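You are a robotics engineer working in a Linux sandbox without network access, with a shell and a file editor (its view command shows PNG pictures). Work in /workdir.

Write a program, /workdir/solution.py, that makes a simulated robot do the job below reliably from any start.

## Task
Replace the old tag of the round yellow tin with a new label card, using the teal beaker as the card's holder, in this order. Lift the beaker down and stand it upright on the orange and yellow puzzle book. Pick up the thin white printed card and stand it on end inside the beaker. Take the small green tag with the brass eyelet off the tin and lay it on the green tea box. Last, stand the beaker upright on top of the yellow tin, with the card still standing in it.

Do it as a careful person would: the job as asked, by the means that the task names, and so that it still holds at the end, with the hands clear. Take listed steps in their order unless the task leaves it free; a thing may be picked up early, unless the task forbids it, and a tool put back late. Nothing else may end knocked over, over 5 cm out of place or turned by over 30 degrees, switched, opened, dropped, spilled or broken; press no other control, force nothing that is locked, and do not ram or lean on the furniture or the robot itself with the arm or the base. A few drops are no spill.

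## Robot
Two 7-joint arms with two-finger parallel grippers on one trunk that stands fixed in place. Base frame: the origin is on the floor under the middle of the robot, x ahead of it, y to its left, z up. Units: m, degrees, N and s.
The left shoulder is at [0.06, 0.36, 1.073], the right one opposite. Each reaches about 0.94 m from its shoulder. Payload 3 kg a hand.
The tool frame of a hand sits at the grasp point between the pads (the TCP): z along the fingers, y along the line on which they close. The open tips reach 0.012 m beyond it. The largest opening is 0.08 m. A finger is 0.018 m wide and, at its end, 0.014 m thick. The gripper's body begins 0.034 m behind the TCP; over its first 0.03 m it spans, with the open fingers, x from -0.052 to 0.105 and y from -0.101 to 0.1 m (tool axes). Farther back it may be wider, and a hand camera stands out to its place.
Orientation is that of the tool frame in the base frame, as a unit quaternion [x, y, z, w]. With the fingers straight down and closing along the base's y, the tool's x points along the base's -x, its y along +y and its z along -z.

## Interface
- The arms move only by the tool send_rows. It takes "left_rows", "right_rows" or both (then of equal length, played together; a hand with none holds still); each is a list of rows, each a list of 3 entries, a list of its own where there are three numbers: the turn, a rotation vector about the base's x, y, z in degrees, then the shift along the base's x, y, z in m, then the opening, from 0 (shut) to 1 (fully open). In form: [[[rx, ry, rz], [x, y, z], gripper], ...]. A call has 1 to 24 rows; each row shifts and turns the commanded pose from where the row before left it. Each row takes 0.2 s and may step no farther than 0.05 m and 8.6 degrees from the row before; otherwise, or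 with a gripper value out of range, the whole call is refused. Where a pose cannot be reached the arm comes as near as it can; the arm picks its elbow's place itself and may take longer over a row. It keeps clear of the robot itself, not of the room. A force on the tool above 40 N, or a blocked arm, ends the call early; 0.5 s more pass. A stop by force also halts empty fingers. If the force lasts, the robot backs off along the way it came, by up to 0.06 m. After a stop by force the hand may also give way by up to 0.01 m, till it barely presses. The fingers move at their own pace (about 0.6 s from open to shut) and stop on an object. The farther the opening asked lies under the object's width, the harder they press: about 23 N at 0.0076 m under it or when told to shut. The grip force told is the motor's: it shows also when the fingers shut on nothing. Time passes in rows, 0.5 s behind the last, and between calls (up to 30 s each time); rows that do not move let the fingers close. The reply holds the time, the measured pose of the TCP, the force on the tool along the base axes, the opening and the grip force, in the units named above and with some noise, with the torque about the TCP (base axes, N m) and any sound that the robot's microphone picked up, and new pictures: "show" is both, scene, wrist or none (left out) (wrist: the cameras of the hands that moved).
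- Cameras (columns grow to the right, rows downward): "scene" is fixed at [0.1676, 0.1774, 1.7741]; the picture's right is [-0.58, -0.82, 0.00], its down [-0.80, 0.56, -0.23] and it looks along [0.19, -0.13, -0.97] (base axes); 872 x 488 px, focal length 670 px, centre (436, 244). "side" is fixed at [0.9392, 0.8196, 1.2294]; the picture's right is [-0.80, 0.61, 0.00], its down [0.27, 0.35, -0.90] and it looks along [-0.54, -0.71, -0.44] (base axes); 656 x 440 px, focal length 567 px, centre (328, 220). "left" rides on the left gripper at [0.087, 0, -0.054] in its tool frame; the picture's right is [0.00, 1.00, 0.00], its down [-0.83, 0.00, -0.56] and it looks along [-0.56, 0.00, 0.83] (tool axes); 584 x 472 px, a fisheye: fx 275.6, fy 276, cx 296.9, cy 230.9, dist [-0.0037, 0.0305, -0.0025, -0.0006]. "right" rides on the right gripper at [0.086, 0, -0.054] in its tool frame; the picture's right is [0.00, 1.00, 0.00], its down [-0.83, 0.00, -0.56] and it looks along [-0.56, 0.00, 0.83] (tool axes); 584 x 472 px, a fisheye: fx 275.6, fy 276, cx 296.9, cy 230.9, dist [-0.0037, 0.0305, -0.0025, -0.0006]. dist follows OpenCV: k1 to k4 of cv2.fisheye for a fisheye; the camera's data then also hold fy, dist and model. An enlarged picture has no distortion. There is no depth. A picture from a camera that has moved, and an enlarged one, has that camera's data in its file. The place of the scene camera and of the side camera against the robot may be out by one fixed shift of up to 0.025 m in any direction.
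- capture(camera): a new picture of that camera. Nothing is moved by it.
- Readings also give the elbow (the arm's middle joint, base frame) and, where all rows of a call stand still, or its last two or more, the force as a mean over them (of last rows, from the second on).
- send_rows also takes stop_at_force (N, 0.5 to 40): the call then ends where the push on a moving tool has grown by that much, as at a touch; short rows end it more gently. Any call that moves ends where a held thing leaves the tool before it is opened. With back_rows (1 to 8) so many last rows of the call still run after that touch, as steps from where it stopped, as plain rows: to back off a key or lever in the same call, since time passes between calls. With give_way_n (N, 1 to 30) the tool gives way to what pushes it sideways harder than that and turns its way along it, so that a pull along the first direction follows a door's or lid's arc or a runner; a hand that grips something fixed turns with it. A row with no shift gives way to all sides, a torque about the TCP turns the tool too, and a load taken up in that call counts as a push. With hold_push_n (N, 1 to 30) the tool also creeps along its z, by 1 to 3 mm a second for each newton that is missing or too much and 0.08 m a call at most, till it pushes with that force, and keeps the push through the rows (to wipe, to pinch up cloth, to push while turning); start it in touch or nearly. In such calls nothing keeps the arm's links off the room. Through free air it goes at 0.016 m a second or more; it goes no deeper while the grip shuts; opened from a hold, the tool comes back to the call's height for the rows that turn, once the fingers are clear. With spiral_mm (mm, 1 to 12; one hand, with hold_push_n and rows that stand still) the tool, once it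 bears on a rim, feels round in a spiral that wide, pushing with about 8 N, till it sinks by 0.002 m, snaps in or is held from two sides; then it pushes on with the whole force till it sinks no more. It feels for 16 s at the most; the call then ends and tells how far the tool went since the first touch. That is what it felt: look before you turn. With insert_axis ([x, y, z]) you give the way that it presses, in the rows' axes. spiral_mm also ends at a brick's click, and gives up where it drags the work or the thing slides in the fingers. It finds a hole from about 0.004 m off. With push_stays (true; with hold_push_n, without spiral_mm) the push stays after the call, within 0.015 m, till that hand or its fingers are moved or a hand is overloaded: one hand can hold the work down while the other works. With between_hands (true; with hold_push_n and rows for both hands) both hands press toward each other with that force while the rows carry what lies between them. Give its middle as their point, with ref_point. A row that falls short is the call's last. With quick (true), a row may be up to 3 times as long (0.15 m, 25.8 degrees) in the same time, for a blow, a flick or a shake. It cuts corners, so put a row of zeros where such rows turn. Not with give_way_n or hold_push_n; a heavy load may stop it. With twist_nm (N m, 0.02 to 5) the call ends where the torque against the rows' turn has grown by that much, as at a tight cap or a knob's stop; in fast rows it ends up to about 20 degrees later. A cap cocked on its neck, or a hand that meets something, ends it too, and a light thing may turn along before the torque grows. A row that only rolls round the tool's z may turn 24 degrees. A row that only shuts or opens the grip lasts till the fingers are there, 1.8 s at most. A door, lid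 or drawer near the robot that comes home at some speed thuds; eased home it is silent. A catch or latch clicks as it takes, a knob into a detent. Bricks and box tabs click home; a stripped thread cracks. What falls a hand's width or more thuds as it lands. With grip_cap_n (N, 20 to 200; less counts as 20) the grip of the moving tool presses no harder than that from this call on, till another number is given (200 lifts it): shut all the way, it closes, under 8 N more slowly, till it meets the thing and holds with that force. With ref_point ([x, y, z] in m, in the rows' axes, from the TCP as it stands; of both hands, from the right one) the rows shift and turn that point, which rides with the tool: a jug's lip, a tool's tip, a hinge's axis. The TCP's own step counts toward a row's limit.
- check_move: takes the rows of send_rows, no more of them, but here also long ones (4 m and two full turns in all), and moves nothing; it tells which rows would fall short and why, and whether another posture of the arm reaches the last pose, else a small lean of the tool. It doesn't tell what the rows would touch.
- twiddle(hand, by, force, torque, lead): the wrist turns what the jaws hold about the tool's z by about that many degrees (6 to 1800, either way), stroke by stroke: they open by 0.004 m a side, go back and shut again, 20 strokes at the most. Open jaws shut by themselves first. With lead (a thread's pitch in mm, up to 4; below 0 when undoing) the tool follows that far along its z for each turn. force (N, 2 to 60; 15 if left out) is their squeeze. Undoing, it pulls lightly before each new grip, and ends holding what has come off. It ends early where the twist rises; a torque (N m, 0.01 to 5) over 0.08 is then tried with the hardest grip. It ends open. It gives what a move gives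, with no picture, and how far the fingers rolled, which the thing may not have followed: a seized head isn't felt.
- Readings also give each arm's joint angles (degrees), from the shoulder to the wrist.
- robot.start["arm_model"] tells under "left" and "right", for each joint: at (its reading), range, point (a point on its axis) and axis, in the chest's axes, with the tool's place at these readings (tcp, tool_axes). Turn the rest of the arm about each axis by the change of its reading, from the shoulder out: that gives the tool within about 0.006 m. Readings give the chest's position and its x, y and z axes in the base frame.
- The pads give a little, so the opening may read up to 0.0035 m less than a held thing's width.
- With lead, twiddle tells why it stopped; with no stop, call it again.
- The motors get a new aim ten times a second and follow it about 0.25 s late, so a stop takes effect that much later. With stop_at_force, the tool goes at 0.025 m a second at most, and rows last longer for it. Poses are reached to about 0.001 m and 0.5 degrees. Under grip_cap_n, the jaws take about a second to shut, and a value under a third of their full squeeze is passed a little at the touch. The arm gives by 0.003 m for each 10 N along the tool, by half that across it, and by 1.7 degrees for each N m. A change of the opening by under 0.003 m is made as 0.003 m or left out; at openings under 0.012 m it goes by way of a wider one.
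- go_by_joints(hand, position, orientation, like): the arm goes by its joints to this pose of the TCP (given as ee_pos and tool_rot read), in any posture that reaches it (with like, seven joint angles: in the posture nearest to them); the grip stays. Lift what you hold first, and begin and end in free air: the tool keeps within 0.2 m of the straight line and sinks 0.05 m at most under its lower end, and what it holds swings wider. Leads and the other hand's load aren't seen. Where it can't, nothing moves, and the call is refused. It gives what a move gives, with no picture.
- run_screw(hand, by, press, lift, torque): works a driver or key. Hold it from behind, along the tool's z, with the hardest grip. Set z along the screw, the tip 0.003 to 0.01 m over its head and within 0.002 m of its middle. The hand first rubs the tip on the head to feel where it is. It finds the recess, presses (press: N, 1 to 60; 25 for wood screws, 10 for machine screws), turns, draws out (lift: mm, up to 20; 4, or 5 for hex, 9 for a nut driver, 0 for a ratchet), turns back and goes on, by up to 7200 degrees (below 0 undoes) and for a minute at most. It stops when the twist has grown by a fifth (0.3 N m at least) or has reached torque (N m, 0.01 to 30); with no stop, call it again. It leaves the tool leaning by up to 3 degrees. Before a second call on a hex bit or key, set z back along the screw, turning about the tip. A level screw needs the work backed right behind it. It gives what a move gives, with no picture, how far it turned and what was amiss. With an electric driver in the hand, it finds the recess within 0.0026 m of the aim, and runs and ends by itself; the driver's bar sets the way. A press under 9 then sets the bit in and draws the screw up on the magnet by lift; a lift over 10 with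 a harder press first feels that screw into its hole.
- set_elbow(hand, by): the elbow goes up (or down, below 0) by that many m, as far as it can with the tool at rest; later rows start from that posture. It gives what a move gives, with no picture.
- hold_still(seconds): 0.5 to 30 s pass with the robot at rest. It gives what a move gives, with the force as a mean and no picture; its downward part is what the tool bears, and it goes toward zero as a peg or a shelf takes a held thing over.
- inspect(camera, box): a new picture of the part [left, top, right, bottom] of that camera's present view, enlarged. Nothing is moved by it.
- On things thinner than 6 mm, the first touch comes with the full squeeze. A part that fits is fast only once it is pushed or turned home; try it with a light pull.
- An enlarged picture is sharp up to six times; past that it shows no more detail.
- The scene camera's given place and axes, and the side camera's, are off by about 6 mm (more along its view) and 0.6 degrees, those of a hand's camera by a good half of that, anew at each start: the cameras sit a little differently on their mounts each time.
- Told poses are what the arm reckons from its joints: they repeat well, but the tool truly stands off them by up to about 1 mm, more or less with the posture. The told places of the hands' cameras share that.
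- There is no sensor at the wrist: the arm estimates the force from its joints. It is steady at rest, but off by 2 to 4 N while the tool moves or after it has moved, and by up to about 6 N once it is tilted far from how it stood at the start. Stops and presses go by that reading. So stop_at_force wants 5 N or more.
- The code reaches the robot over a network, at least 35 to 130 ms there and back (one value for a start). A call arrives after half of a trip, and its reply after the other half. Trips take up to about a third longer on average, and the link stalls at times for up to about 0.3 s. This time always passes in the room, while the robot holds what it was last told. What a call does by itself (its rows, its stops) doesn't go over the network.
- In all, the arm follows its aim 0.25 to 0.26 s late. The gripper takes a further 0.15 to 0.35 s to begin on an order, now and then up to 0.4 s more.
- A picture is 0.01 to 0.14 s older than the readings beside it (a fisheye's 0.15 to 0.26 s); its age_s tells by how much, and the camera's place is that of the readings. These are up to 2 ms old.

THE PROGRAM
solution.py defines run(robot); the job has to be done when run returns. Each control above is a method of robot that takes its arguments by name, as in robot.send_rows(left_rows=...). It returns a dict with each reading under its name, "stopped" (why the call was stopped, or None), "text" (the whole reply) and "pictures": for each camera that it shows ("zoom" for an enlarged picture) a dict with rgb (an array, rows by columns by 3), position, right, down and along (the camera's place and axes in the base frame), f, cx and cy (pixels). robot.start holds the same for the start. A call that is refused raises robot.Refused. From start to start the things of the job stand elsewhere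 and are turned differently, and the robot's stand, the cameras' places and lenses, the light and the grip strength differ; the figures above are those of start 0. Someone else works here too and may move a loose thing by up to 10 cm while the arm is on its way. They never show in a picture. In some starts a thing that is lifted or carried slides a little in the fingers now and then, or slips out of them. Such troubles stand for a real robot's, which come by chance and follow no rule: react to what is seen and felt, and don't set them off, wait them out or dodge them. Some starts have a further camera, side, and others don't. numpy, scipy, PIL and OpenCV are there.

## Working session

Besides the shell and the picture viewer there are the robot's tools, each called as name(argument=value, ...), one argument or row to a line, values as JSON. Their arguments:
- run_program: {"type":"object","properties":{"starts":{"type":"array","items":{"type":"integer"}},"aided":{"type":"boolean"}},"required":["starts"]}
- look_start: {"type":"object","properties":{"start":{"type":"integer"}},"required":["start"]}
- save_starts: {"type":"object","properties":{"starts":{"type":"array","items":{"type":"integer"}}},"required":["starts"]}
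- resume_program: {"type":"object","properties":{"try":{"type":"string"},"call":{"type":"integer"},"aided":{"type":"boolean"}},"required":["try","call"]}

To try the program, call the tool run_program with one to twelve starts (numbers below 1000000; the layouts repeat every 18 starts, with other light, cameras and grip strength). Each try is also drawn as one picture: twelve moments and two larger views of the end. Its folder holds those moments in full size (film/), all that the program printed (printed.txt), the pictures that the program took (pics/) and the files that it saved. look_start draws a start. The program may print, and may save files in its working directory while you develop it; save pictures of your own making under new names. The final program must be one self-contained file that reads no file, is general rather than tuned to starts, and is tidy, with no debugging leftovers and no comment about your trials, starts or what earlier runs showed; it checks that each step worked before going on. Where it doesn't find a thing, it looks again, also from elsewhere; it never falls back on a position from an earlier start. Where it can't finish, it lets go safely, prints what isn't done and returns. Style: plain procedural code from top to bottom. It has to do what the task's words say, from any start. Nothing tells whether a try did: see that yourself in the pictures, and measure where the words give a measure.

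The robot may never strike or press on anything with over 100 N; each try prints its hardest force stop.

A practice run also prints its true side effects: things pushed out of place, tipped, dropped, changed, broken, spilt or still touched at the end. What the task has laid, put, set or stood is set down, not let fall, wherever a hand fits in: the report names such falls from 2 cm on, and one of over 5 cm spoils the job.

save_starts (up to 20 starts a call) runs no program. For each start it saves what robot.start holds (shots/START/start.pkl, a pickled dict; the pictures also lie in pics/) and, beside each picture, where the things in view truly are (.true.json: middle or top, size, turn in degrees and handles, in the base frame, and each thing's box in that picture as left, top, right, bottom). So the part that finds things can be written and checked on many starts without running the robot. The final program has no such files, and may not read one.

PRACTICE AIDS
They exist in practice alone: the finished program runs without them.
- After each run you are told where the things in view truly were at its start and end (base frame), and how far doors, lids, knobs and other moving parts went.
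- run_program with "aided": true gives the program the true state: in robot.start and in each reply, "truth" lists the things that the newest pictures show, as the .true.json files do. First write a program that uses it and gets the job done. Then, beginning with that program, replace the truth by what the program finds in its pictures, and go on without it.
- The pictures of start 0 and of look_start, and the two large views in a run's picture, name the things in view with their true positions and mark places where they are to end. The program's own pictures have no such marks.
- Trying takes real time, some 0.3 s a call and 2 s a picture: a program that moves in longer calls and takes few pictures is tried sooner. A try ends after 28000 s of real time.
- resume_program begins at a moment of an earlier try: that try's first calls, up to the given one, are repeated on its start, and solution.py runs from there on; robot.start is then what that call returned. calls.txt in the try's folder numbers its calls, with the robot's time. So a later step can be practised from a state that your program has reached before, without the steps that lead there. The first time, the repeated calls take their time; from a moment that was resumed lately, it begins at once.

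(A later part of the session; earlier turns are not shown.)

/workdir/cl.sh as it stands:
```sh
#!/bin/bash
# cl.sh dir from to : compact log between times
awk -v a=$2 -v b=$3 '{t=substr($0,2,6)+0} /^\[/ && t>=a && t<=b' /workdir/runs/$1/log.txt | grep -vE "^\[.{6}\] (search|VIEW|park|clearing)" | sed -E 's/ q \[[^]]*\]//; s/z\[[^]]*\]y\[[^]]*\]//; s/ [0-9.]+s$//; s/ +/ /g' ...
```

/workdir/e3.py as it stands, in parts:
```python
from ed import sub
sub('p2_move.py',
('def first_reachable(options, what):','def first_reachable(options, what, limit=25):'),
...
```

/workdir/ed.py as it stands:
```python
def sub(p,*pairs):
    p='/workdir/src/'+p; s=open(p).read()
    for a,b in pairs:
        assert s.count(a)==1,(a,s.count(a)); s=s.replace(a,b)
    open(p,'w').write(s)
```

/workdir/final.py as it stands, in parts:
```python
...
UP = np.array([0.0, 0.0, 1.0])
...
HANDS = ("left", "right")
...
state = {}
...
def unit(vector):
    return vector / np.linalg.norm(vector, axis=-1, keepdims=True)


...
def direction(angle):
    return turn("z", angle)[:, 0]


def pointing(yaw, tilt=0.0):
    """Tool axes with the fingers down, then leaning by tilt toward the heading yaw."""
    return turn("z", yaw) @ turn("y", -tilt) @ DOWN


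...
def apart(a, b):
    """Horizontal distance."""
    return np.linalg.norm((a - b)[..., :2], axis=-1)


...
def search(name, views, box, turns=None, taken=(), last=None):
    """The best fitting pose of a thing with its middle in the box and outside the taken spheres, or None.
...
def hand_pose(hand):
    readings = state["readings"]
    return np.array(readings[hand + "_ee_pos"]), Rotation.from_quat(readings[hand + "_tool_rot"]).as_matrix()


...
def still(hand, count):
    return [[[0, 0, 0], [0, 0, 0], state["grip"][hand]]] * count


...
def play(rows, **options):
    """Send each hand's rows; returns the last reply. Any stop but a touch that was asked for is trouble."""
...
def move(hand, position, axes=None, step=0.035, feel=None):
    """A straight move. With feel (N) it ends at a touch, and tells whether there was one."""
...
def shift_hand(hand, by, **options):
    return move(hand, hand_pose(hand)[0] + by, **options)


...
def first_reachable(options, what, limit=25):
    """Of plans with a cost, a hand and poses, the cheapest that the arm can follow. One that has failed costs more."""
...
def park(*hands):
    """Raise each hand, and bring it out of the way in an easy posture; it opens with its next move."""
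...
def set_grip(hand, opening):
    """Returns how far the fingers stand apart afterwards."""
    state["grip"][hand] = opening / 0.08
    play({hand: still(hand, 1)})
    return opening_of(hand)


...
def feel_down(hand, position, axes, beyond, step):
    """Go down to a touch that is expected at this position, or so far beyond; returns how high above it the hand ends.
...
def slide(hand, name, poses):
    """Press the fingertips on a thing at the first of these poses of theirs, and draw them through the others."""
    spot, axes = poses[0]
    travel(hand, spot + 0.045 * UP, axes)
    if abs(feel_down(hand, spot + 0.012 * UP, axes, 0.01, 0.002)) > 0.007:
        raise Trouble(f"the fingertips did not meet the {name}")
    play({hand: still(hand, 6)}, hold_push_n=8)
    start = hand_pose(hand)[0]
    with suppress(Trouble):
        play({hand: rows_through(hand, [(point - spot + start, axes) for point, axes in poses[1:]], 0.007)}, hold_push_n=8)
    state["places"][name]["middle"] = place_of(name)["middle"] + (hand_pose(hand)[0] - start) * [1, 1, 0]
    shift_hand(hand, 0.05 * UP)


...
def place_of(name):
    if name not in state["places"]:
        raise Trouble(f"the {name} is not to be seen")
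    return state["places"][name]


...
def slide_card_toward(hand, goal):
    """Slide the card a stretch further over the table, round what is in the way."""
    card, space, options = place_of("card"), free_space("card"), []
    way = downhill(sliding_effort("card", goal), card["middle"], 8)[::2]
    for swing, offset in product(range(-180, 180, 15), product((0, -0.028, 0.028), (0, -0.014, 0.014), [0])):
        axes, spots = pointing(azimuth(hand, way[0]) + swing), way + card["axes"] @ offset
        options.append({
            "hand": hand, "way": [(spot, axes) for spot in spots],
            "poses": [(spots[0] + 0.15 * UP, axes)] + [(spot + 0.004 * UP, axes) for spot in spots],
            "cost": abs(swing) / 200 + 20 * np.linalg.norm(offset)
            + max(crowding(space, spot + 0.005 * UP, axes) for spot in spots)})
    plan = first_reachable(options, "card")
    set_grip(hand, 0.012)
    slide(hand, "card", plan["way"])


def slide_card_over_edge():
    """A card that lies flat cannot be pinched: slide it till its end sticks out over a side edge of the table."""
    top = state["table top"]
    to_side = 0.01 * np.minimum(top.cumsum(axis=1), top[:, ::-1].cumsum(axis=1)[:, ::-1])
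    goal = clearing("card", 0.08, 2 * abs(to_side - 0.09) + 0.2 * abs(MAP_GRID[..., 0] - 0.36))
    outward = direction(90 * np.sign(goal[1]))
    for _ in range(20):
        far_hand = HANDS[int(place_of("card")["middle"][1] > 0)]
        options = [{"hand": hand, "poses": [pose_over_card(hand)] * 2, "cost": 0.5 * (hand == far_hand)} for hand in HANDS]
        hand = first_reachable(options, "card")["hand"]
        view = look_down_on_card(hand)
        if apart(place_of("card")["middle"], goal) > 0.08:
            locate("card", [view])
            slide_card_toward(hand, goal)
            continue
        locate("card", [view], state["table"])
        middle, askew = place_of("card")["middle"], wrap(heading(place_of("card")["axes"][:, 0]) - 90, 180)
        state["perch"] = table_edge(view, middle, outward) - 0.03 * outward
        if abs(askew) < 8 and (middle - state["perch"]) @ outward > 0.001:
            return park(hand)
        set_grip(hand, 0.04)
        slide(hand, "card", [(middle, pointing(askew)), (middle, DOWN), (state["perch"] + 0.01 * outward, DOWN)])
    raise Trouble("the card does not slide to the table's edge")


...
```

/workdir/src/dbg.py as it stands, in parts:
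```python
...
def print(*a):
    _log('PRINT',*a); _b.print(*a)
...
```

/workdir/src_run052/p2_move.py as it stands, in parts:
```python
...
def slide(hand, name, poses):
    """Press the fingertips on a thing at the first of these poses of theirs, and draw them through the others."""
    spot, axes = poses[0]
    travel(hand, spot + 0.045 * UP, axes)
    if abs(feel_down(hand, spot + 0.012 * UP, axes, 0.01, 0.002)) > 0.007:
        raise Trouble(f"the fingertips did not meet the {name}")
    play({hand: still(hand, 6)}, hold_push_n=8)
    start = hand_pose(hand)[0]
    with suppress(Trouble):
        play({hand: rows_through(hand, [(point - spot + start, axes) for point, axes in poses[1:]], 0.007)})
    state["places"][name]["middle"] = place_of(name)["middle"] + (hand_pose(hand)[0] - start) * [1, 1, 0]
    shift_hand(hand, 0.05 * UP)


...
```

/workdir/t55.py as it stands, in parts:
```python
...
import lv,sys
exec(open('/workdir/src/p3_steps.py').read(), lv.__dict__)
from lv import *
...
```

```bash
cd /workdir && ./cl.sh 063_start16 484 560 230 | head -50; echo; ./cl.sh 063_start7 680 730 230
```

```text
[ 484.6] travel left [0.3895 0.4827 0.7798] -> None at [0.3889 0.4828 0.7798] F [0.6, -1.0, -1.7] o 0.04
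[ 485.7] locate card . 0.6297962680125772 -> True [0.3613 0.4682 0.6298] yaw 91.7 lean 0.0 s 1.00 TRUE err [ 1.3 0.2 -0.2]
[ 485.7] table_edge . [0.3613 0.4682 0.6298] [0. 1. 0.] -> [0.3613 0.4942 0.6298] 
[ 489.5] check right hand would fall short: row 1, 2, 3, 4, 5, 6 (row 1: the arm is stretched; short by 0.083 m and 5.0 degrees; another posture of the arm reaches the last pose)
[ 489.5] check left hand would fall short: row 6 (row 6: the arm is stretched; short by 0.012 m and 1.0 degrees; no clear posture reaches the last pose from here; it does with the tool 
[ 489.5] check right hand would fall short: row 1, 2, 3, 4, 5, 6 (row 1: the arm is stretched; short by 0.083 m and 5.0 degrees; another posture of the arm reaches the last pose)
[ 489.5] check left hand would fall short: row 6 (row 6: joint 5, 7 at its end (1 is at the shoulder); short by 0.443 m and 67.0 degrees; no clear posture reaches the last pose from her
[ 489.5] PRINT Trouble: no hand can get at the card
[ 507.2] survey 3 -> None table 0.6298 book [ 0.4224 -0.3756 0.6343] yaw -82.1 lean 0.0 s 0.82 | tin [0.7943 0.0982 0.6548] yaw 0.9 lean 0.0 s 0.63 | tea box [0.5305 0.2934 0.6673] yaw 89.5 lean 0.0 s 0.80 | beaker [ 0.4215 -0.374
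[ 507.2] check right hand would fall short: row 1, 2 (row 1: the arm is stretched; short by 0.116 m and 7.0 degrees; no clear posture reaches the last pose from here)
[ 507.2] first_reachable . card -> plan left cost 1.00 
[ 525.4] move left [0.3907 0.4773 0.78 ] -> False at [0.3898 0.4776 0.7794] F [1.9, -1.6, 0.2] o 0.08
[ 525.4] travel left [0.3907 0.4773 0.78 ] -> None at [0.3898 0.4776 0.7794] F [1.9, -1.6, 0.2] o 0.08
[ 526.5] locate card . 0.6297962680125772 -> True [0.3614 0.468 0.6298] yaw 91.7 lean 0.0 s 0.99 TRUE err [ 1.4 -0. -0.2]
[ 526.5] table_edge . [0.3614 0.468 0.6298] [0. 1. 0.] -> [0.3614 0.495 0.6298] 
[ 530.1] check right hand would fall short: row 1, 2, 3, 4, 5, 6 (row 1: the arm is stretched; short by 0.083 m and 5.0 degrees; another posture of the arm reaches the last pose)
[ 530.1] check left hand would fall short: row 6 (row 6: the arm is stretched; short by 0.013 m and 1.0 degrees; no clear posture reaches the last pose from here; it does with the tool 
[ 530.1] check right hand would fall short: row 1, 2, 3, 4, 5, 6 (row 1: the arm is stretched; short by 0.083 m and 5.0 degrees; another posture of the arm reaches the last pose)
[ 530.1] check left hand would fall short: row 6 (row 6: joint 5, 7 at its end (1 is at the shoulder); short by 0.443 m and 67.0 degrees; no clear posture reaches the last pose from her
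[ 530.1] PRINT Trouble: no hand can get at the card
[ 548.0] survey 4 -> None table 0.6298 book [ 0.4224 -0.3754 0.6343] yaw -81.9 lean 0.0 s 0.82 | tin [0.7941 0.0977 0.6548] yaw 0.4 lean 0.0 s 0.64 | tea box [0.5307 0.2935 0.6673] yaw 89.8 lean 0.0 s 0.82 | beaker [ 0.4215 -0.374
[ 548.0] check right hand would fall short: row 1, 2 (row 1: the arm is stretched; short by 0.117 m and 7.0 degrees; no clear posture reaches the last pose from here)
[ 548.0] first_reachable . card -> plan left cost 2.00 

[ 681.1] move left [0.3625 0.4787 0.781 ] -> False at [0.362 0.4786 0.7811] F [1.5, -0.9, 2.0] o 0.02
[ 681.1] travel left [0.3625 0.4787 0.781 ] -> None at [0.362 0.4786 0.7811] F [1.5, -0.9, 2.0] o 0.02
[ 682.4] locate card . -> True [0.335 0.4679 0.6301] yaw 89.6 lean 0.0 s 1.00 TRUE err [-0. -0.1 0.1]
[ 686.2] move left [0.3356 0.5444 0.8001] -> False at [0.336 0.5445 0.8008] F [5.9, 0.4, 2.2] o 0.02
[ 687.8] move left [0.3356 0.5444 0.6701] -> False at [0.3358 0.5442 0.6695] F [4.3, 1.3, 0.7] o 0.02
[ 690.1] move left [0.3354 0.5393 0.6312] -> False at [0.3356 0.5396 0.6314] F [4.8, 1.3, 1.7] o 0.02
[ 691.6] move left [0.3352 0.5143 0.6312] {'step': 0.008} -> False at [0.3357 0.5139 0.6312] F [3.6, 3.1, 2.1] o 0.02
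[ 692.8] set_grip left 0 -> 0.0007 
[ 693.7] move left [0.3352 0.5143 0.6332] -> False at [0.3349 0.5146 0.6333] F [4.1, 1.9, 1.0] o 0.0007
[ 695.1] move left [0.3353 0.5292 0.6332] {'step': 0.006} -> False at [0.3352 0.529 0.6333] F [4.9, 0.5, 1.8] o 0.0007
[ 695.9] move left [0.3353 0.5292 0.6312] -> False at [0.3349 0.5291 0.6314] F [4.4, 1.7, 2.9] o 0.0007
[ 697.2] set_grip left 0.02 -> 0.0196 
[ 698.5] move left [0.3351 0.5112 0.6312] {'step': 0.008} -> False at [0.3356 0.5111 0.6312] F [5.3, 0.3, 0.5] o 0.0196
[ 699.7] set_grip left 0 -> 0.0007 
[ 699.7] take_hold left card -> None 
[ 701.0] move left [0.3355 0.5111 0.6512] {'step': 0.01} -> False at [0.3357 0.5109 0.6515] F [4.3, 0.6, 1.7] o 0.0007
[ 702.3] move left [0.3357 0.5109 0.756 ] -> False at [0.3353 0.5109 0.7562] F [4.1, 1.9, 0.6] o 0.0007
[ 705.8] travel left [0.3349 0.4827 0.7607] -> None at [0.335 0.4838 0.761 ] F [2.1, 1.1, -1.0] o 0.0007
[ 714.2] travel left [ 0.371 -0.3782 0.8378] -> None at [ 0.37 -0.3776 0.8369] F [1.4, 0.3, 0.8] o 0.0007
[ 715.5] locate beaker . 0.6889670217624462 -> True [ 0.372 -0.3774 0.689 ] yaw -2.5 lean 0.0 s 0.63 TRUE err [-1. -0.4 1. ]
[ 719.2] travel right [ 0.372 -0.6474 0.909 ] -> None at [ 0.3722 -0.6467 0.9085] F [1.3, 0.3, -0.7] o 0.0799
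[ 720.5] card_in_fingers . [ 0.3703 -0.3786 0.8368] -> [0.0016 0. 0.042 ] yaw 0.0 lean 2.1 s 0.85 
[ 721.7] move left [ 0.3752 -0.3774 0.8334] -> False at [ 0.3745 -0.378 0.8337] F [2.6, 1.6, -0.9] o 0.0007
[ 726.2] PRINT Trouble: the left hand cannot reach [ 0.375 -0.377 0.75 ]
[ 727.5] move left [ 0.3743 -0.3743 0.8356] -> False at [ 0.3735 -0.3741 0.8361] F [2.2, 0.5, 0.0] o 0.0007
```

```bash
cd /workdir && ./cl.sh 063_start1 330 480 150 | grep -E "locate card|STOP|PRINT|survey" | head -30; grep -n "^def pointing" -A6 src/p0_head.py; grep -n "^PARK\|^EASY\|^DOWN" src/p0_head.py; awk '{print $1,$2,$4}' runs/063_start1/calls.txt | sed -n 185,260p | tr '\n' ';'
```

```text
[ 339.9] locate card . -> True [0.3737 0.1921 0.6302] yaw 139.8 lean 0.0 s 1.00 TRUE err [0.7 1.1 0.2]
[ 347.5] STOP call 163 stopped in row 21 (right hand): touch 
[ 362.9] locate card . -> False [0.3396 0.25 0.6306] yaw 145.1 lean 0.0 s 1.00 TRUE err [0.6 1. 0.6]
[ 369.9] STOP call 174 stopped in row 19 (right hand): touch 
[ 384.1] locate card . -> True [0.3277 0.3141 0.6306] yaw 145.8 lean 0.0 s 1.00 TRUE err [-0.3 1.1 0.6]
[ 384.1] PRINT Trouble: no hand can get at the card
[ 421.6] survey 2 -> None table 0.6283 book [ 0.3735 -0.3237 0.6328] yaw -82.0 lean 0.0 s 0.78 | tin [0.745 0.1518 0.6533] yaw -1.3 lean 0.0 s 0.66 | 
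[ 440.9] locate card . -> True [0.3271 0.3138 0.6299] yaw 145.6 lean 0.0 s 0.98 TRUE err [-0.9 0.8 -0.1]
[ 448.6] STOP call 282 stopped in row 18 (left hand): touch l
[ 462.2] locate card . 0.6282685652737163 -> True [0.3175 0.3752 0.6283] yaw 143.1 lean 0.0 s 1.00 TRUE err [-0.5 0.2 -1.7]
[ 465.5] STOP call 292 stopped in row 17 (left hand): touch l
67:def pointing(yaw, tilt=0.0):
68-    """Tool axes with the fingers down, then leaning by tilt toward the heading yaw."""
69-    return turn("z", yaw) @ turn("y", -tilt) @ DOWN
70-
71-
72-def righting(vector):
73-    """The least turn that makes a unit vector vertical."""
27:DOWN = np.diag([-1.0, 1.0, -1.0])
30:PARK = {"left": np.array([0.35, 0.5, 1.15]), "right": np.array([0.25, -0.62, 1.15])}
31:EASY_POSTURE = {"left": [-20, -45, 0, 146, 0, 79, -20], "right": [-50, -45, 0, 146, 0, 79, -50]}
185 389.1 check_move;186 389.2 check_move;187 389.3 check_move;188 389.4 check_move;189 389.4 check_move;190 389.6 check_move;191 389.7 check_move;192 389.8 check_move;193 389.9 check_move;194 389.9 check_move;195 390.1 check_move;196 390.2 check_move;197 390.3 check_move;198 390.4 check_move;199 390.4 check_move;200 390.6 check_move;201 390.7 check_move;202 390.8 check_move;203 390.9 check_move;204 390.9 check_move;205 391.1 check_move;206 391.1 check_move;207 391.2 check_move;208 391.4 check_move;209 391.5 check_move;210 391.6 check_move;211 391.7 check_move;212 391.8 check_move;213 391.9 check_move;214 391.9 check_move;215 392.1 check_move;216 392.1 check_move;217 392.3 check_move;218 392.4 check_move;219 392.5 check_move;220 392.6 check_move;221 392.7 check_move;222 392.8 check_move;223 392.9 check_move;224 392.9 check_move;225 393.1 check_move;226 393.2 check_move;227 393.3 check_move;228 393.4 check_move;229 393.5 check_move;230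 393.6 check_move;231 393.6 check_move;232 393.7 check_move;233 393.9 check_move;234 393.9 check_move;235 394.1 check_move;236 394.1 check_move;237 394.2 check_move;238 394.3 check_move;239 394.4 check_move;240 394.5 check_move;241 394.6 check_move;242 394.7 check_move;243 394.8 check_move;244 394.9 check_move;245 395.0 check_move;246 395.1 check_move;247 395.2 check_move;248 395.3 check_move;249 395.4 check_move;250 395.7 check_move;251 395.8 check_move;252 395.9 check_move;253 395.9 check_move;254 396.0 check_move;255 396.1 check_move;256 396.2 check_move;257 396.3 check_move;258 396.4 check_move;259 396.5 check_move;260 396.6 check_move;
```

```bash
cd /workdir && cat > dev/stroke_test.py <<'E'


def run(robot):
    state.clear()
    state.update({"robot": robot, "readings": dict(robot.start), "grip": {hand: 1.0 for hand in HANDS}, "held": None})
    log = open("log.txt", "w")
    def say(*a):
        log.write(" ".join(map(str, a)) + "\n"); log.flush()
    def card():
        reply = play({hand: still(hand, 1)}, show="wrist")
        return np.array([t for t in reply["truth"] if t["name"] == "code card"][0]["centre"])
    hand = "left"
    state["grip"][hand] = 0.0
    where = card()
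    ends = [np.array([0.33, 0.29, 0]), np.array([0.33, 0.40, 0])]
    for n in range(96):
        variant = ["hold8", "down1", "down2", "tilt_hold8", "feel15", "tilt_down1.5"][(n // 2) % 6]
        goal = max(ends, key=lambda end: apart(end, where))
        way = 0.07 * unit((goal - where) * [1, 1, 0])
        axes = pointing(0, 15) if "tilt" in variant else pointing(0)
        spot = where - 0.012 * axes[:, 2] * [1, 1, 0] + (0.009 * direction(0) if "tilt" in variant else 0)
        result = "ok"
        try:
            move(hand, spot + 0.022 * UP, axes)
            touch = feel_down(hand, spot + 0.012 * UP, axes, 0.01, 0.002)
            if "hold8" in variant or variant == "feel15":
                play({hand: still(hand, 6)}, hold_push_n=8)
            else:
                play({hand: [[[0, 0, 0], [0, 0, -0.001 * float(variant.split("down")[1])], 0.0]]})
            force = state["readings"][hand + "_wrist_force"][2]
            start = hand_pose(hand)[0]
            rows = [[[0, 0, 0], (way / 10).tolist(), 0.0]] * 10
            try:
                reply = play({hand: rows}, **({"stop_at_force": 15} if variant == "feel15" else {}))
                if reply["stopped"]:
                    result = "40N" if "40 N" in reply["stopped"] else "felt"
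            except Trouble as trouble:
                result = "40N" if "40 N" in str(trouble) else str(trouble)[:40]
            went = apart(hand_pose(hand)[0], start)
            end_force = state["readings"][hand + "_wrist_force"][2]
            shift_hand(hand, 0.05 * UP)
            new = card()
            say(n, variant, result, f"touch {touch * 1000:.1f} F {force} {end_force} hand {went * 1000:.0f} card {apart(new, where) * 1000:.0f}")
            where = new
        except (Trouble, IndexError) as trouble:
            say(n, variant, "TROUBLE", str(trouble)[:80])
            shift_hand(hand, 0.08 * UP)
            where = card()
E
cat final.py dev/stroke_test.py > solution.py; grep -n "show\|" runs/063_start1/calls.txt | sed -n 276,292p
```

```text
276:276 439.7 s send_rows
277:277 440.9 s send_rows
278:278 444.8 s check_move
279:279 446.6 s send_rows
280:280 447.6 s send_rows
281:281 448.6 s send_rows
282:282 452.8 s send_rows
283:283 454.6 s send_rows
284:284 457.8 s send_rows
285:285 458.8 s send_rows
286:286 458.9 s check_move
287:287 459.6 s send_rows
288:288 461.0 s send_rows
289:289 462.2 s send_rows
290:290 463.5 s send_rows
291:291 465.5 s send_rows
292:292 469.6 s send_rows
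```

resume_program(
  try="063_start1",
  call=289,
  aided=true,
)

```text
start 1: the program ran to its end; ended at 1148 s after 514 calls; force stops 27, the hardest at 40 N; side effects: none; picture: runs/064_start1/film.png
truly, at the start (base frame, m): picnic beaker middle [0.48, 0.345, 0.755], turned -90.0 degrees; puzzle book middle [0.373, -0.324, 0.634], turned -82.0 degrees; code card middle [0.53, 0.125, 0.76], turned -90.0 degrees; tarp tab with an open eyelet middle [0.745, 0.151, 0.687], turned -90.0 degrees; tea box middle [0.48, 0.345, 0.667], turned -90.0 degrees; mint tin middle [0.745, 0.151, 0.655], turned -90.0 degrees; speaker key middle [0.762, -0.065, 0.716], slid to -0.0 (shut 0.0, open 0.003); fan rotor middle [0.821, -0.319, 0.996], turned to 0.0 degrees (shut 0.0, open 360.0); candles box middle [0.53, 0.125, 0.695], turned -90.0 degrees; cordless fan middle [0.822, -0.313, 0.867], turned -98.0 degrees; portable speaker middle [0.762, -0.065, 0.672], turned -98.0 degrees; snack packet middle [0.456, -0.155, 0.64], turned -65.0 degrees; low bamboo table middle [0.58, 0.045, 0.316], turned -90.0 degrees; fan speed key middle [0.764, -0.26, 0.667], slid to -0.0 (shut 0.0, open 0.003)
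truly, at the end (base frame, m): picnic beaker middle [0.374, -0.326, 0.688], turned -154.0 degrees; puzzle book middle [0.373, -0.324, 0.634], turned -82.0 degrees; code card middle [0.331, 0.316, 0.63], turned -16.0 degrees; tarp tab with an open eyelet middle [0.745, 0.151, 0.687], turned -90.0 degrees; tea box middle [0.48, 0.345, 0.667], turned -90.0 degrees; mint tin middle [0.745, 0.151, 0.655], turned -90.0 degrees; candles box middle [0.53, 0.125, 0.695], turned -90.0 degrees; card box middle [0.294, 0.043, 0.662], turned -115.0 degrees; low bamboo table middle [0.58, 0.045, 0.316], turned -90.0 degrees
truly, parts that move: speaker key slides from 0 (shut) to 3 (open) mm: -0 at the start, -0 to -0 on the way, -0 at the end; fan rotor turns from 0 (shut) to 360 (open) degrees: 0 at the start, 0 to 0 on the way, 0 at the end; fan speed key slides from 0 (shut) to 3 (open) mm: -0 at the start, -0 to -0 on the way, -0 at the end
```

```bash
cd /workdir; sort -k2,2 -k1,1n runs/064_start1/log.txt | cut -c1-90
```

```text
2 down1 ok touch 1.3 F 5.0 4.5 hand 70 card 33
3 down1 40N touch 1.3 F 4.6 -0.1 hand 22 card 9
14 down1 ok touch 1.3 F 3.8 3.6 hand 70 card 21
15 down1 ok touch 1.1 F 4.4 4.1 hand 70 card 43
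26 down1 ok touch 1.3 F 4.9 5.5 hand 70 card 53
27 down1 40N touch 1.2 F 4.1 0.5 hand 34 card 17
38 down1 40N touch 1.2 F 3.4 -0.6 hand 32 card 11
39 down1 ok touch 1.4 F 4.9 5.1 hand 70 card 30
50 down1 40N touch 1.1 F 5.3 -0.6 hand 28 card 7
51 down1 ok touch 1.4 F 5.7 5.1 hand 70 card 45
62 down1 40N touch 1.3 F 4.2 0.3 hand 22 card 3
63 down1 ok touch 1.2 F 3.5 3.2 hand 70 card 25
74 down1 ok touch 1.3 F 5.2 4.1 hand 70 card 34
75 down1 ok touch 1.2 F 3.8 4.6 hand 70 card 32
86 down1 ok touch 1.3 F 5.4 4.0 hand 70 card 40
87 down1 40N touch 1.4 F 4.5 1.2 hand 6 card 0
4 down2 40N touch 1.2 F 6.0 -0.2 hand 51 card 37
5 down2 ok touch 1.3 F 7.4 8.6 hand 69 card 49
16 down2 40N touch 1.4 F 7.7 1.6 hand 15 card 11
17 down2 ok touch 1.3 F 7.8 6.3 hand 70 card 60
28 down2 ok touch 1.1 F 8.8 9.2 hand 70 card 46
29 down2 ok touch 1.3 F 8.8 8.5 hand 70 card 52
40 down2 40N touch 1.2 F 7.5 2.7 hand 8 card 6
41 down2 ok touch 1.4 F 7.1 6.7 hand 70 card 61
52 down2 ok touch 1.5 F 7.1 7.4 hand 70 card 46
53 down2 ok touch 1.2 F 8.3 10.6 hand 70 card 52
64 down2 40N touch 1.4 F 6.8 1.7 hand 14 card 6
65 down2 40N touch 1.3 F 7.8 0.5 hand 9 card 6
76 down2 ok touch 1.3 F 8.3 9.0 hand 70 card 42
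77 down2 ok touch 1.4 F 6.8 6.7 hand 69 card 57
88 down2 ok touch 1.3 F 7.6 7.4 hand 70 card 50
89 down2 ok touch 1.1 F 6.2 8.0 hand 70 card 52
8 feel15 ok touch 1.3 F 7.1 8.1 hand 70 card 64
9 feel15 ok touch 1.4 F 7.9 4.5 hand 71 card 32
20 feel15 ok touch 1.3 F 7.9 7.1 hand 69 card 61
21 feel15 felt touch 1.5 F 9.8 3.7 hand 12 card 7
32 feel15 felt touch 1.3 F 6.8 4.3 hand 44 card 36
33 feel15 felt touch 1.4 F 6.5 6.2 hand 11 card 7
44 feel15 felt touch 1.3 F 9.4 4.0 hand 31 card 27
45 feel15 TROUBLE stopped in row 1 (left hand): the force on the tool passed its limit at 
56 feel15 felt touch 1.2 F 7.6 3.3 hand 13 card 9
57 feel15 felt touch 1.2 F 10.1 4.2 hand 6 card 4
68 feel15 felt touch 1.3 F 8.0 4.7 hand 18 card 11
69 feel15 felt touch 1.3 F 10.7 7.5 hand 4 card 5
80 feel15 felt touch 1.3 F 6.5 3.5 hand 41 card 27
81 feel15 felt touch 1.4 F 6.2 4.1 hand 7 card 3
92 feel15 felt touch 1.3 F 5.5 4.2 hand 57 card 18
93 feel15 felt touch 1.4 F 7.9 5.0 hand 50 card 43
0 hold8 ok touch 1.3 F 7.4 8.0 hand 70 card 52
1 hold8 40N touch 1.4 F 7.8 4.0 hand 25 card 16
12 hold8 40N touch 1.4 F 9.9 0.2 hand 35 card 27
13 hold8 ok touch 1.3 F 8.1 4.7 hand 70 card 46
24 hold8 40N touch 1.4 F 7.9 3.1 hand 6 card 3
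25 hold8 40N touch 1.3 F 6.8 1.7 hand 47 card 39
36 hold8 ok touch 1.3 F 8.9 10.1 hand 69 card 66
37 hold8 ok touch 1.1 F 5.8 4.3 hand 70 card 36
48 hold8 40N touch 1.4 F 7.4 1.6 hand 14 card 12
49 hold8 40N touch 1.3 F 7.6 0.9 hand 8 card 3
60 hold8 ok touch 1.4 F 7.6 7.9 hand 70 card 40
61 hold8 ok touch 1.3 F 5.3 5.7 hand 70 card 52
72 hold8 ok touch 1.3 F 8.2 14.7 hand 70 card 15
73 hold8 40N touch 1.3 F 8.1 1.1 hand 38 card 31
84 hold8 40N touch 1.4 F 9.6 1.7 hand 29 card 19
85 hold8 ok touch 1.5 F 7.3 3.6 hand 69 card 59
10 tilt_down1.5 TROUBLE the left hand cannot reach [0.337 0.344 0.652]
11 tilt_down1.5 TROUBLE the left hand cannot reach [0.337 0.344 0.652]
22 tilt_down1.5 TROUBLE the left hand cannot reach [0.335 0.32  0.652]
23 tilt_down1.5 TROUBLE the left hand cannot reach [0.335 0.32  0.652]
34 tilt_down1.5 TROUBLE the left hand cannot reach [0.337 0.349 0.652]
35 tilt_down1.5 TROUBLE the left hand cannot reach [0.337 0.349 0.652]
46 tilt_down1.5 TROUBLE the left hand cannot reach [0.335 0.324 0.652]
47 tilt_down1.5 TROUBLE the left hand cannot reach [0.335 0.324 0.652]
58 tilt_down1.5 TROUBLE the left hand cannot reach [0.338 0.308 0.652]
59 tilt_down1.5 TROUBLE the left hand cannot reach [0.338 0.308 0.652]
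70 tilt_down1.5 TROUBLE the left hand cannot reach [0.337 0.342 0.652]
71 tilt_down1.5 TROUBLE the left hand cannot reach [0.337 0.342 0.652]
82 tilt_down1.5 TROUBLE the left hand cannot reach [0.337 0.343 0.652]
83 tilt_down1.5 TROUBLE the left hand cannot reach [0.337 0.343 0.652]
94 tilt_down1.5 TROUBLE the left hand cannot reach [0.337 0.316 0.652]
95 tilt_down1.5 TROUBLE the left hand cannot reach [0.337 0.316 0.652]
6 tilt_hold8 TROUBLE the left hand cannot reach [0.337 0.376 0.652]
7 tilt_hold8 TROUBLE the left hand cannot reach [0.337 0.376 0.652]
18 tilt_hold8 TROUBLE the left hand cannot reach [0.337 0.374 0.652]
19 tilt_hold8 TROUBLE the left hand cannot reach [0.337 0.374 0.652]
30 tilt_hold8 TROUBLE the left hand cannot reach [0.337 0.32  0.652]
31 tilt_hold8 TROUBLE the left hand cannot reach [0.337 0.32  0.652]
42 tilt_hold8 TROUBLE the left hand cannot reach [0.337 0.293 0.652]
43 tilt_hold8 TROUBLE the left hand cannot reach [0.337 0.293 0.652]
54 tilt_hold8 TROUBLE the left hand cannot reach [0.337 0.295 0.652]
55 tilt_hold8 TROUBLE the left hand cannot reach [0.337 0.295 0.652]
66 tilt_hold8 TROUBLE the left hand cannot reach [0.337 0.336 0.652]
67 tilt_hold8 TROUBLE the left hand cannot reach [0.337 0.336 0.652]
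78 tilt_hold8 TROUBLE the left hand cannot reach [0.336 0.313 0.652]
79 tilt_hold8 TROUBLE the left hand cannot reach [0.336 0.313 0.652]
90 tilt_hold8 TROUBLE the left hand cannot reach [0.337 0.341 0.652]
91 tilt_hold8 TROUBLE the left hand cannot reach [0.337 0.341 0.652]
```

```bash
cd /workdir && python - <<'E'
s=open('dev/stroke_test.py').read()
s=s.replace('range(96)','range(72)').replace('["hold8", "down1", "down2", "tilt_hold8", "feel15", "tilt_down1.5"][(n // 2) % 6]','["tilt4_hold8", "tilt10_hold8", "tilt20_hold8"][(n // 2) % 3]')
s=s.replace('axes = pointing(0, 15) if "tilt" in variant else pointing(0)','axes = pointing(0, -float(variant[4:].split("_")[0]))')
s=s.replace('(0.009 * direction(0) if "tilt" in variant else 0)','0.007 * direction(0)')
open('dev/stroke_test.py','w').write(s)
E
grep -n "variant\b" dev/stroke_test.py | head -5; cat final.py dev/stroke_test.py > solution.py
```

```text
17:        variant = ["tilt4_hold8", "tilt10_hold8", "tilt20_hold8"][(n // 2) % 3]
20:        axes = pointing(0, -float(variant[4:].split("_")[0]))
26:            if "hold8" in variant or variant == "feel15":
29:                play({hand: [[[0, 0, 0], [0, 0, -0.001 * float(variant.split("down")[1])], 0.0]]})
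34:                reply = play({hand: rows}, **({"stop_at_force": 15} if variant == "feel15" else {}))
```

resume_program(
  try="063_start1",
  call=289,
  aided=true,
)

```text
start 1: the program ran to its end; ended at 1129 s after 457 calls; force stops 28, the hardest at 40 N; side effects: none; picture: runs/065_start1/film.png
truly, at the start (base frame, m): picnic beaker middle [0.48, 0.345, 0.755], turned -90.0 degrees; puzzle book middle [0.373, -0.324, 0.634], turned -82.0 degrees; code card middle [0.53, 0.125, 0.76], turned -90.0 degrees; tarp tab with an open eyelet middle [0.745, 0.151, 0.687], turned -90.0 degrees; tea box middle [0.48, 0.345, 0.667], turned -90.0 degrees; mint tin middle [0.745, 0.151, 0.655], turned -90.0 degrees; speaker key middle [0.762, -0.065, 0.716], slid to -0.0 (shut 0.0, open 0.003); fan rotor middle [0.821, -0.319, 0.996], turned to 0.0 degrees (shut 0.0, open 360.0); candles box middle [0.53, 0.125, 0.695], turned -90.0 degrees; cordless fan middle [0.822, -0.313, 0.867], turned -98.0 degrees; portable speaker middle [0.762, -0.065, 0.672], turned -98.0 degrees; snack packet middle [0.456, -0.155, 0.64], turned -65.0 degrees; low bamboo table middle [0.58, 0.045, 0.316], turned -90.0 degrees; fan speed key middle [0.764, -0.26, 0.667], slid to -0.0 (shut 0.0, open 0.003)
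truly, at the end (base frame, m): picnic beaker middle [0.374, -0.326, 0.688], turned -154.0 degrees; puzzle book middle [0.373, -0.324, 0.634], turned -82.0 degrees; code card middle [0.334, 0.354, 0.63], turned 3.0 degrees; tarp tab with an open eyelet middle [0.745, 0.151, 0.687], turned -90.0 degrees; tea box middle [0.48, 0.345, 0.667], turned -90.0 degrees; mint tin middle [0.745, 0.151, 0.655], turned -90.0 degrees; candles box middle [0.53, 0.125, 0.695], turned -90.0 degrees; card box middle [0.294, 0.043, 0.662], turned -115.0 degrees; low bamboo table middle [0.58, 0.045, 0.316], turned -90.0 degrees
truly, parts that move: speaker key slides from 0 (shut) to 3 (open) mm: -0 at the start, -0 to -0 on the way, -0 at the end; fan rotor turns from 0 (shut) to 360 (open) degrees: 0 at the start, 0 to 0 on the way, 0 at the end; fan speed key slides from 0 (shut) to 3 (open) mm: -0 at the start, -0 to -0 on the way, -0 at the end
```

```bash
cd /workdir; python - <<'E'
import re,collections
d=collections.defaultdict(list)
for l in open('runs/065_start1/log.txt'):
    p=l.split()
    m=re.search(r'hand (\d+) card (\d+)',l)
    d[p[1]].append((p[2],int(m[1]) if m else 0,int(m[2]) if m else 0))
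for k,v in d.items():
    print(k,collections.Counter(x[0] for x in v),'follow %.2f'%(sum(x[2] for x in v)/max(1,sum(x[1] for x in v))))
E
```

```text
tilt4_hold8 Counter({'ok': 19, '40N': 5}) follow 0.86
tilt10_hold8 Counter({'ok': 16, '40N': 8}) follow 0.70
tilt20_hold8 Counter({'ok': 12, '40N': 12}) follow 0.64
```

```bash
cd /workdir && python - <<'E'
from ed import sub
sub('p3_steps.py',('''    plan = first_reachable(options, "card")
    set_grip(hand, 0.012)
    slide(hand, "card", plan["way"])''','''    plan = first_reachable(options, "card")
    set_grip(hand, 0)
    slide(hand, "card", plan["way"])'''),
('''        far_hand = HANDS[int(place_of("card")["middle"][1] > 0)]
''','''        far_hand = HANDS[int(place_of("card")["middle"][1] > 0)]
        park(far_hand)
'''))
sub('p2_move.py',('poses[1:]], 0.007)}, hold_push_n=8)','poses[1:]], 0.007)})'))
E
./build.sh "[('card',1,0)]" 3; diff <(cat src_run052/p[0-9]*.py) final.py | grep -c '^[<>]'; grep -n -A6 "far_hand = " final.py; grep -n "hold_push_n" final.py; awk 'length>125' final.py | wc -l; cat src/p0_head.py
```

```text
1490 final.py
78
1193:        far_hand = HANDS[int(place_of("card")["middle"][1] > 0)]
1194-        park(far_hand)
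1195-        options = [{"hand": hand, "poses": [pose_over_card(hand)] * 2, "cost": 0.5 * (hand == far_hand)} for hand in HANDS]
1196-        hand = first_reachable(options, "card")["hand"]
1197-        view = look_down_on_card(hand)
1198-        if apart(place_of("card")["middle"], goal) > 0.08:
1199-            locate("card", [view])
783:    play({hand: still(hand, 6)}, hold_push_n=8)
0
"""Re-label the yellow tin: beaker onto the book, card into the beaker, old tag
onto the tea box, beaker with the card onto the tin.

Everything is found with the two hand cameras, by fitting the known outline of
each thing to the edges of its colour. Lengths are in m, angles in degrees.
"""
from contextlib import suppress
from itertools import product

import cv2
import numpy as np
from scipy import ndimage, optimize
from scipy.spatial.transform import Rotation

STEPS = {
    "book": "stand the beaker on the puzzle book",
    "card": "stand the card in the beaker",
    "tag": "lay the tag on the tea box",
    "tin": "stand the beaker on the tin",
}
ROUNDS = 10  # how often the table is surveyed at the most
FOOTING = {"book": 0.04, "tin": 0.012}  # how far off their middles the beaker may stand
# To set a thing down: how far it may have slid in the fingers, how far beyond its place to feel for it, and by what steps.
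LANDING = {"beaker": (0.036, 0.01, 0.002), "card": (0.004, 0.0, 0.001), "tag": (0.011, 0.0, 0.0008)}

UP = np.array([0.0, 0.0, 1.0])
DOWN = np.diag([-1.0, 1.0, -1.0])
HANDS = ("left", "right")
SHOULDER = {"left": np.array([0.06, 0.36, 1.073]), "right": np.array([0.06, -0.36, 1.073])}
PARK = {"left": np.array([0.35, 0.5, 1.15]), "right": np.array([0.25, -0.62, 1.15])}
EASY_POSTURE = {"left": [-20, -45, 0, 146, 0, 79, -20], "right": [-50, -45, 0, 146, 0, 79, -50]}
SURVEY = [
    {"left": (np.array([0.35, 0.5, 1.2]), 0), "right": (np.array([0.35, -0.05, 1.2]), 0)},
    {"left": (np.array([0.65, 0.45, 1.2]), -15), "right": (np.array([0.62, -0.05, 1.2]), -15)},
    {"left": (np.array([0.35, 0.15, 1.2]), 0), "right": (np.array([0.3, -0.45, 1.2]), 0)},
]
WORKSPACE = np.array([[0.2, -0.7, 0.5], [1.0, 0.75, 0.95]])
MAP_CORNER, MAP_SIZE = np.array([0.0, -0.9]), (115, 180)
MAP_GRID = np.dstack([*np.indices(MAP_SIZE) * 0.01, np.zeros(MAP_SIZE)]) + [*MAP_CORNER, 0]
ROBOT_DECK = (0.18, 0.75)  # how far ahead and how high the robot's own stand reaches

state = {}


class Trouble(Exception):
    """A step did not go as planned; the scene has to be looked at afresh."""


# ---------------------------------------------------------------- geometry

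def unit(vector):
    return vector / np.linalg.norm(vector, axis=-1, keepdims=True)


def turn(axis, angle):
    return Rotation.from_euler(axis, angle, degrees=True).as_matrix()


def heading(vector):
    return np.degrees(np.arctan2(vector[1], vector[0]))


def direction(angle):
    return turn("z", angle)[:, 0]


def pointing(yaw, tilt=0.0):
    """Tool axes with the fingers down, then leaning by tilt toward the heading yaw."""
    return turn("z", yaw) @ turn("y", -tilt) @ DOWN


def righting(vector):
    """The least turn that makes a unit vector vertical."""
    return Rotation.align_vectors([UP], [vector])[0].as_matrix()


def wrap(angle, period=360):
    return (angle + period / 2) % period - period / 2


def lean(vector):
    """Angle between a unit vector and the vertical."""
    return np.degrees(np.arccos(np.clip(vector[2], -1, 1)))


def apart(a, b):
    """Horizontal distance."""
    return np.linalg.norm((a - b)[..., :2], axis=-1)


def block(length, width, height, x=0.0, z=0.0):
    return np.array([[x + i * length / 2, j * width / 2, z + k * height / 2]
                     for i in (-1, 1) for j in (-1, 1) for k in (-1, 1)])


def lathe(*profile):
    angles = np.linspace(0, 2 * np.pi, 48, endpoint=False)
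    return np.array([[r * np.cos(a), r * np.sin(a), z] for r, z in profile for a in angles])


EYELET = lathe((0.0107, 0.0015), (0.0068, 0.0127))

# Each thing is a list of convex parts round its middle, each with its colour.
PARTS = {
    "beaker": [(lathe((0.0288, -0.0495), (0.0348, 0.05)), "green")],
    "tin": [(lathe((0.0335, -0.025), (0.035, -0.023), (0.035, 0.023), (0.0335, 0.025)), "yellow")],
    "tea box": [(block(0.1, 0.065, 0.075), "green")],
    "tea box top": [(block(0.1, 0.065, 0.001, z=0.037), "deep green")],
    "book": [(block(0.13, 0.138, 0.002, 0.034, 0.003), "yellow"), (block(0.068, 0.138, 0.002, -0.065, 0.003), "orange")],
    "card": [(block(0.085, 0.055, 0.0008), "white")],
    "tag": [(EYELET, "brass"), (block(0.0592, 0.0493, 0.002), "green")],
    "eyelet": [(EYELET, "brass")],
}
ON_TABLE = {"book": 0.0045, "tin": 0.025, "tea box": 0.0375}  # how high their middles are
TAG_BASE = 0.0017  # from the middle of the tag's plate down to what it lies on
FLAT = [turn("z", yaw) for yaw in range(0, 180, 15)]
LYING = [turn("z", yaw) @ turn("y", 86.5) for yaw in range(0, 360, 20)]
TURNS = {
    "beaker": [np.eye(3)] + LYING,
    "tin": [np.eye(3)],
    "tea box": FLAT,
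    "tea box top": FLAT,
    "book": FLAT + [turn("z", 180) @ flat for flat in FLAT],
    "card": FLAT,
    "tag": FLAT,
    "eyelet": [np.eye(3)],
}
```

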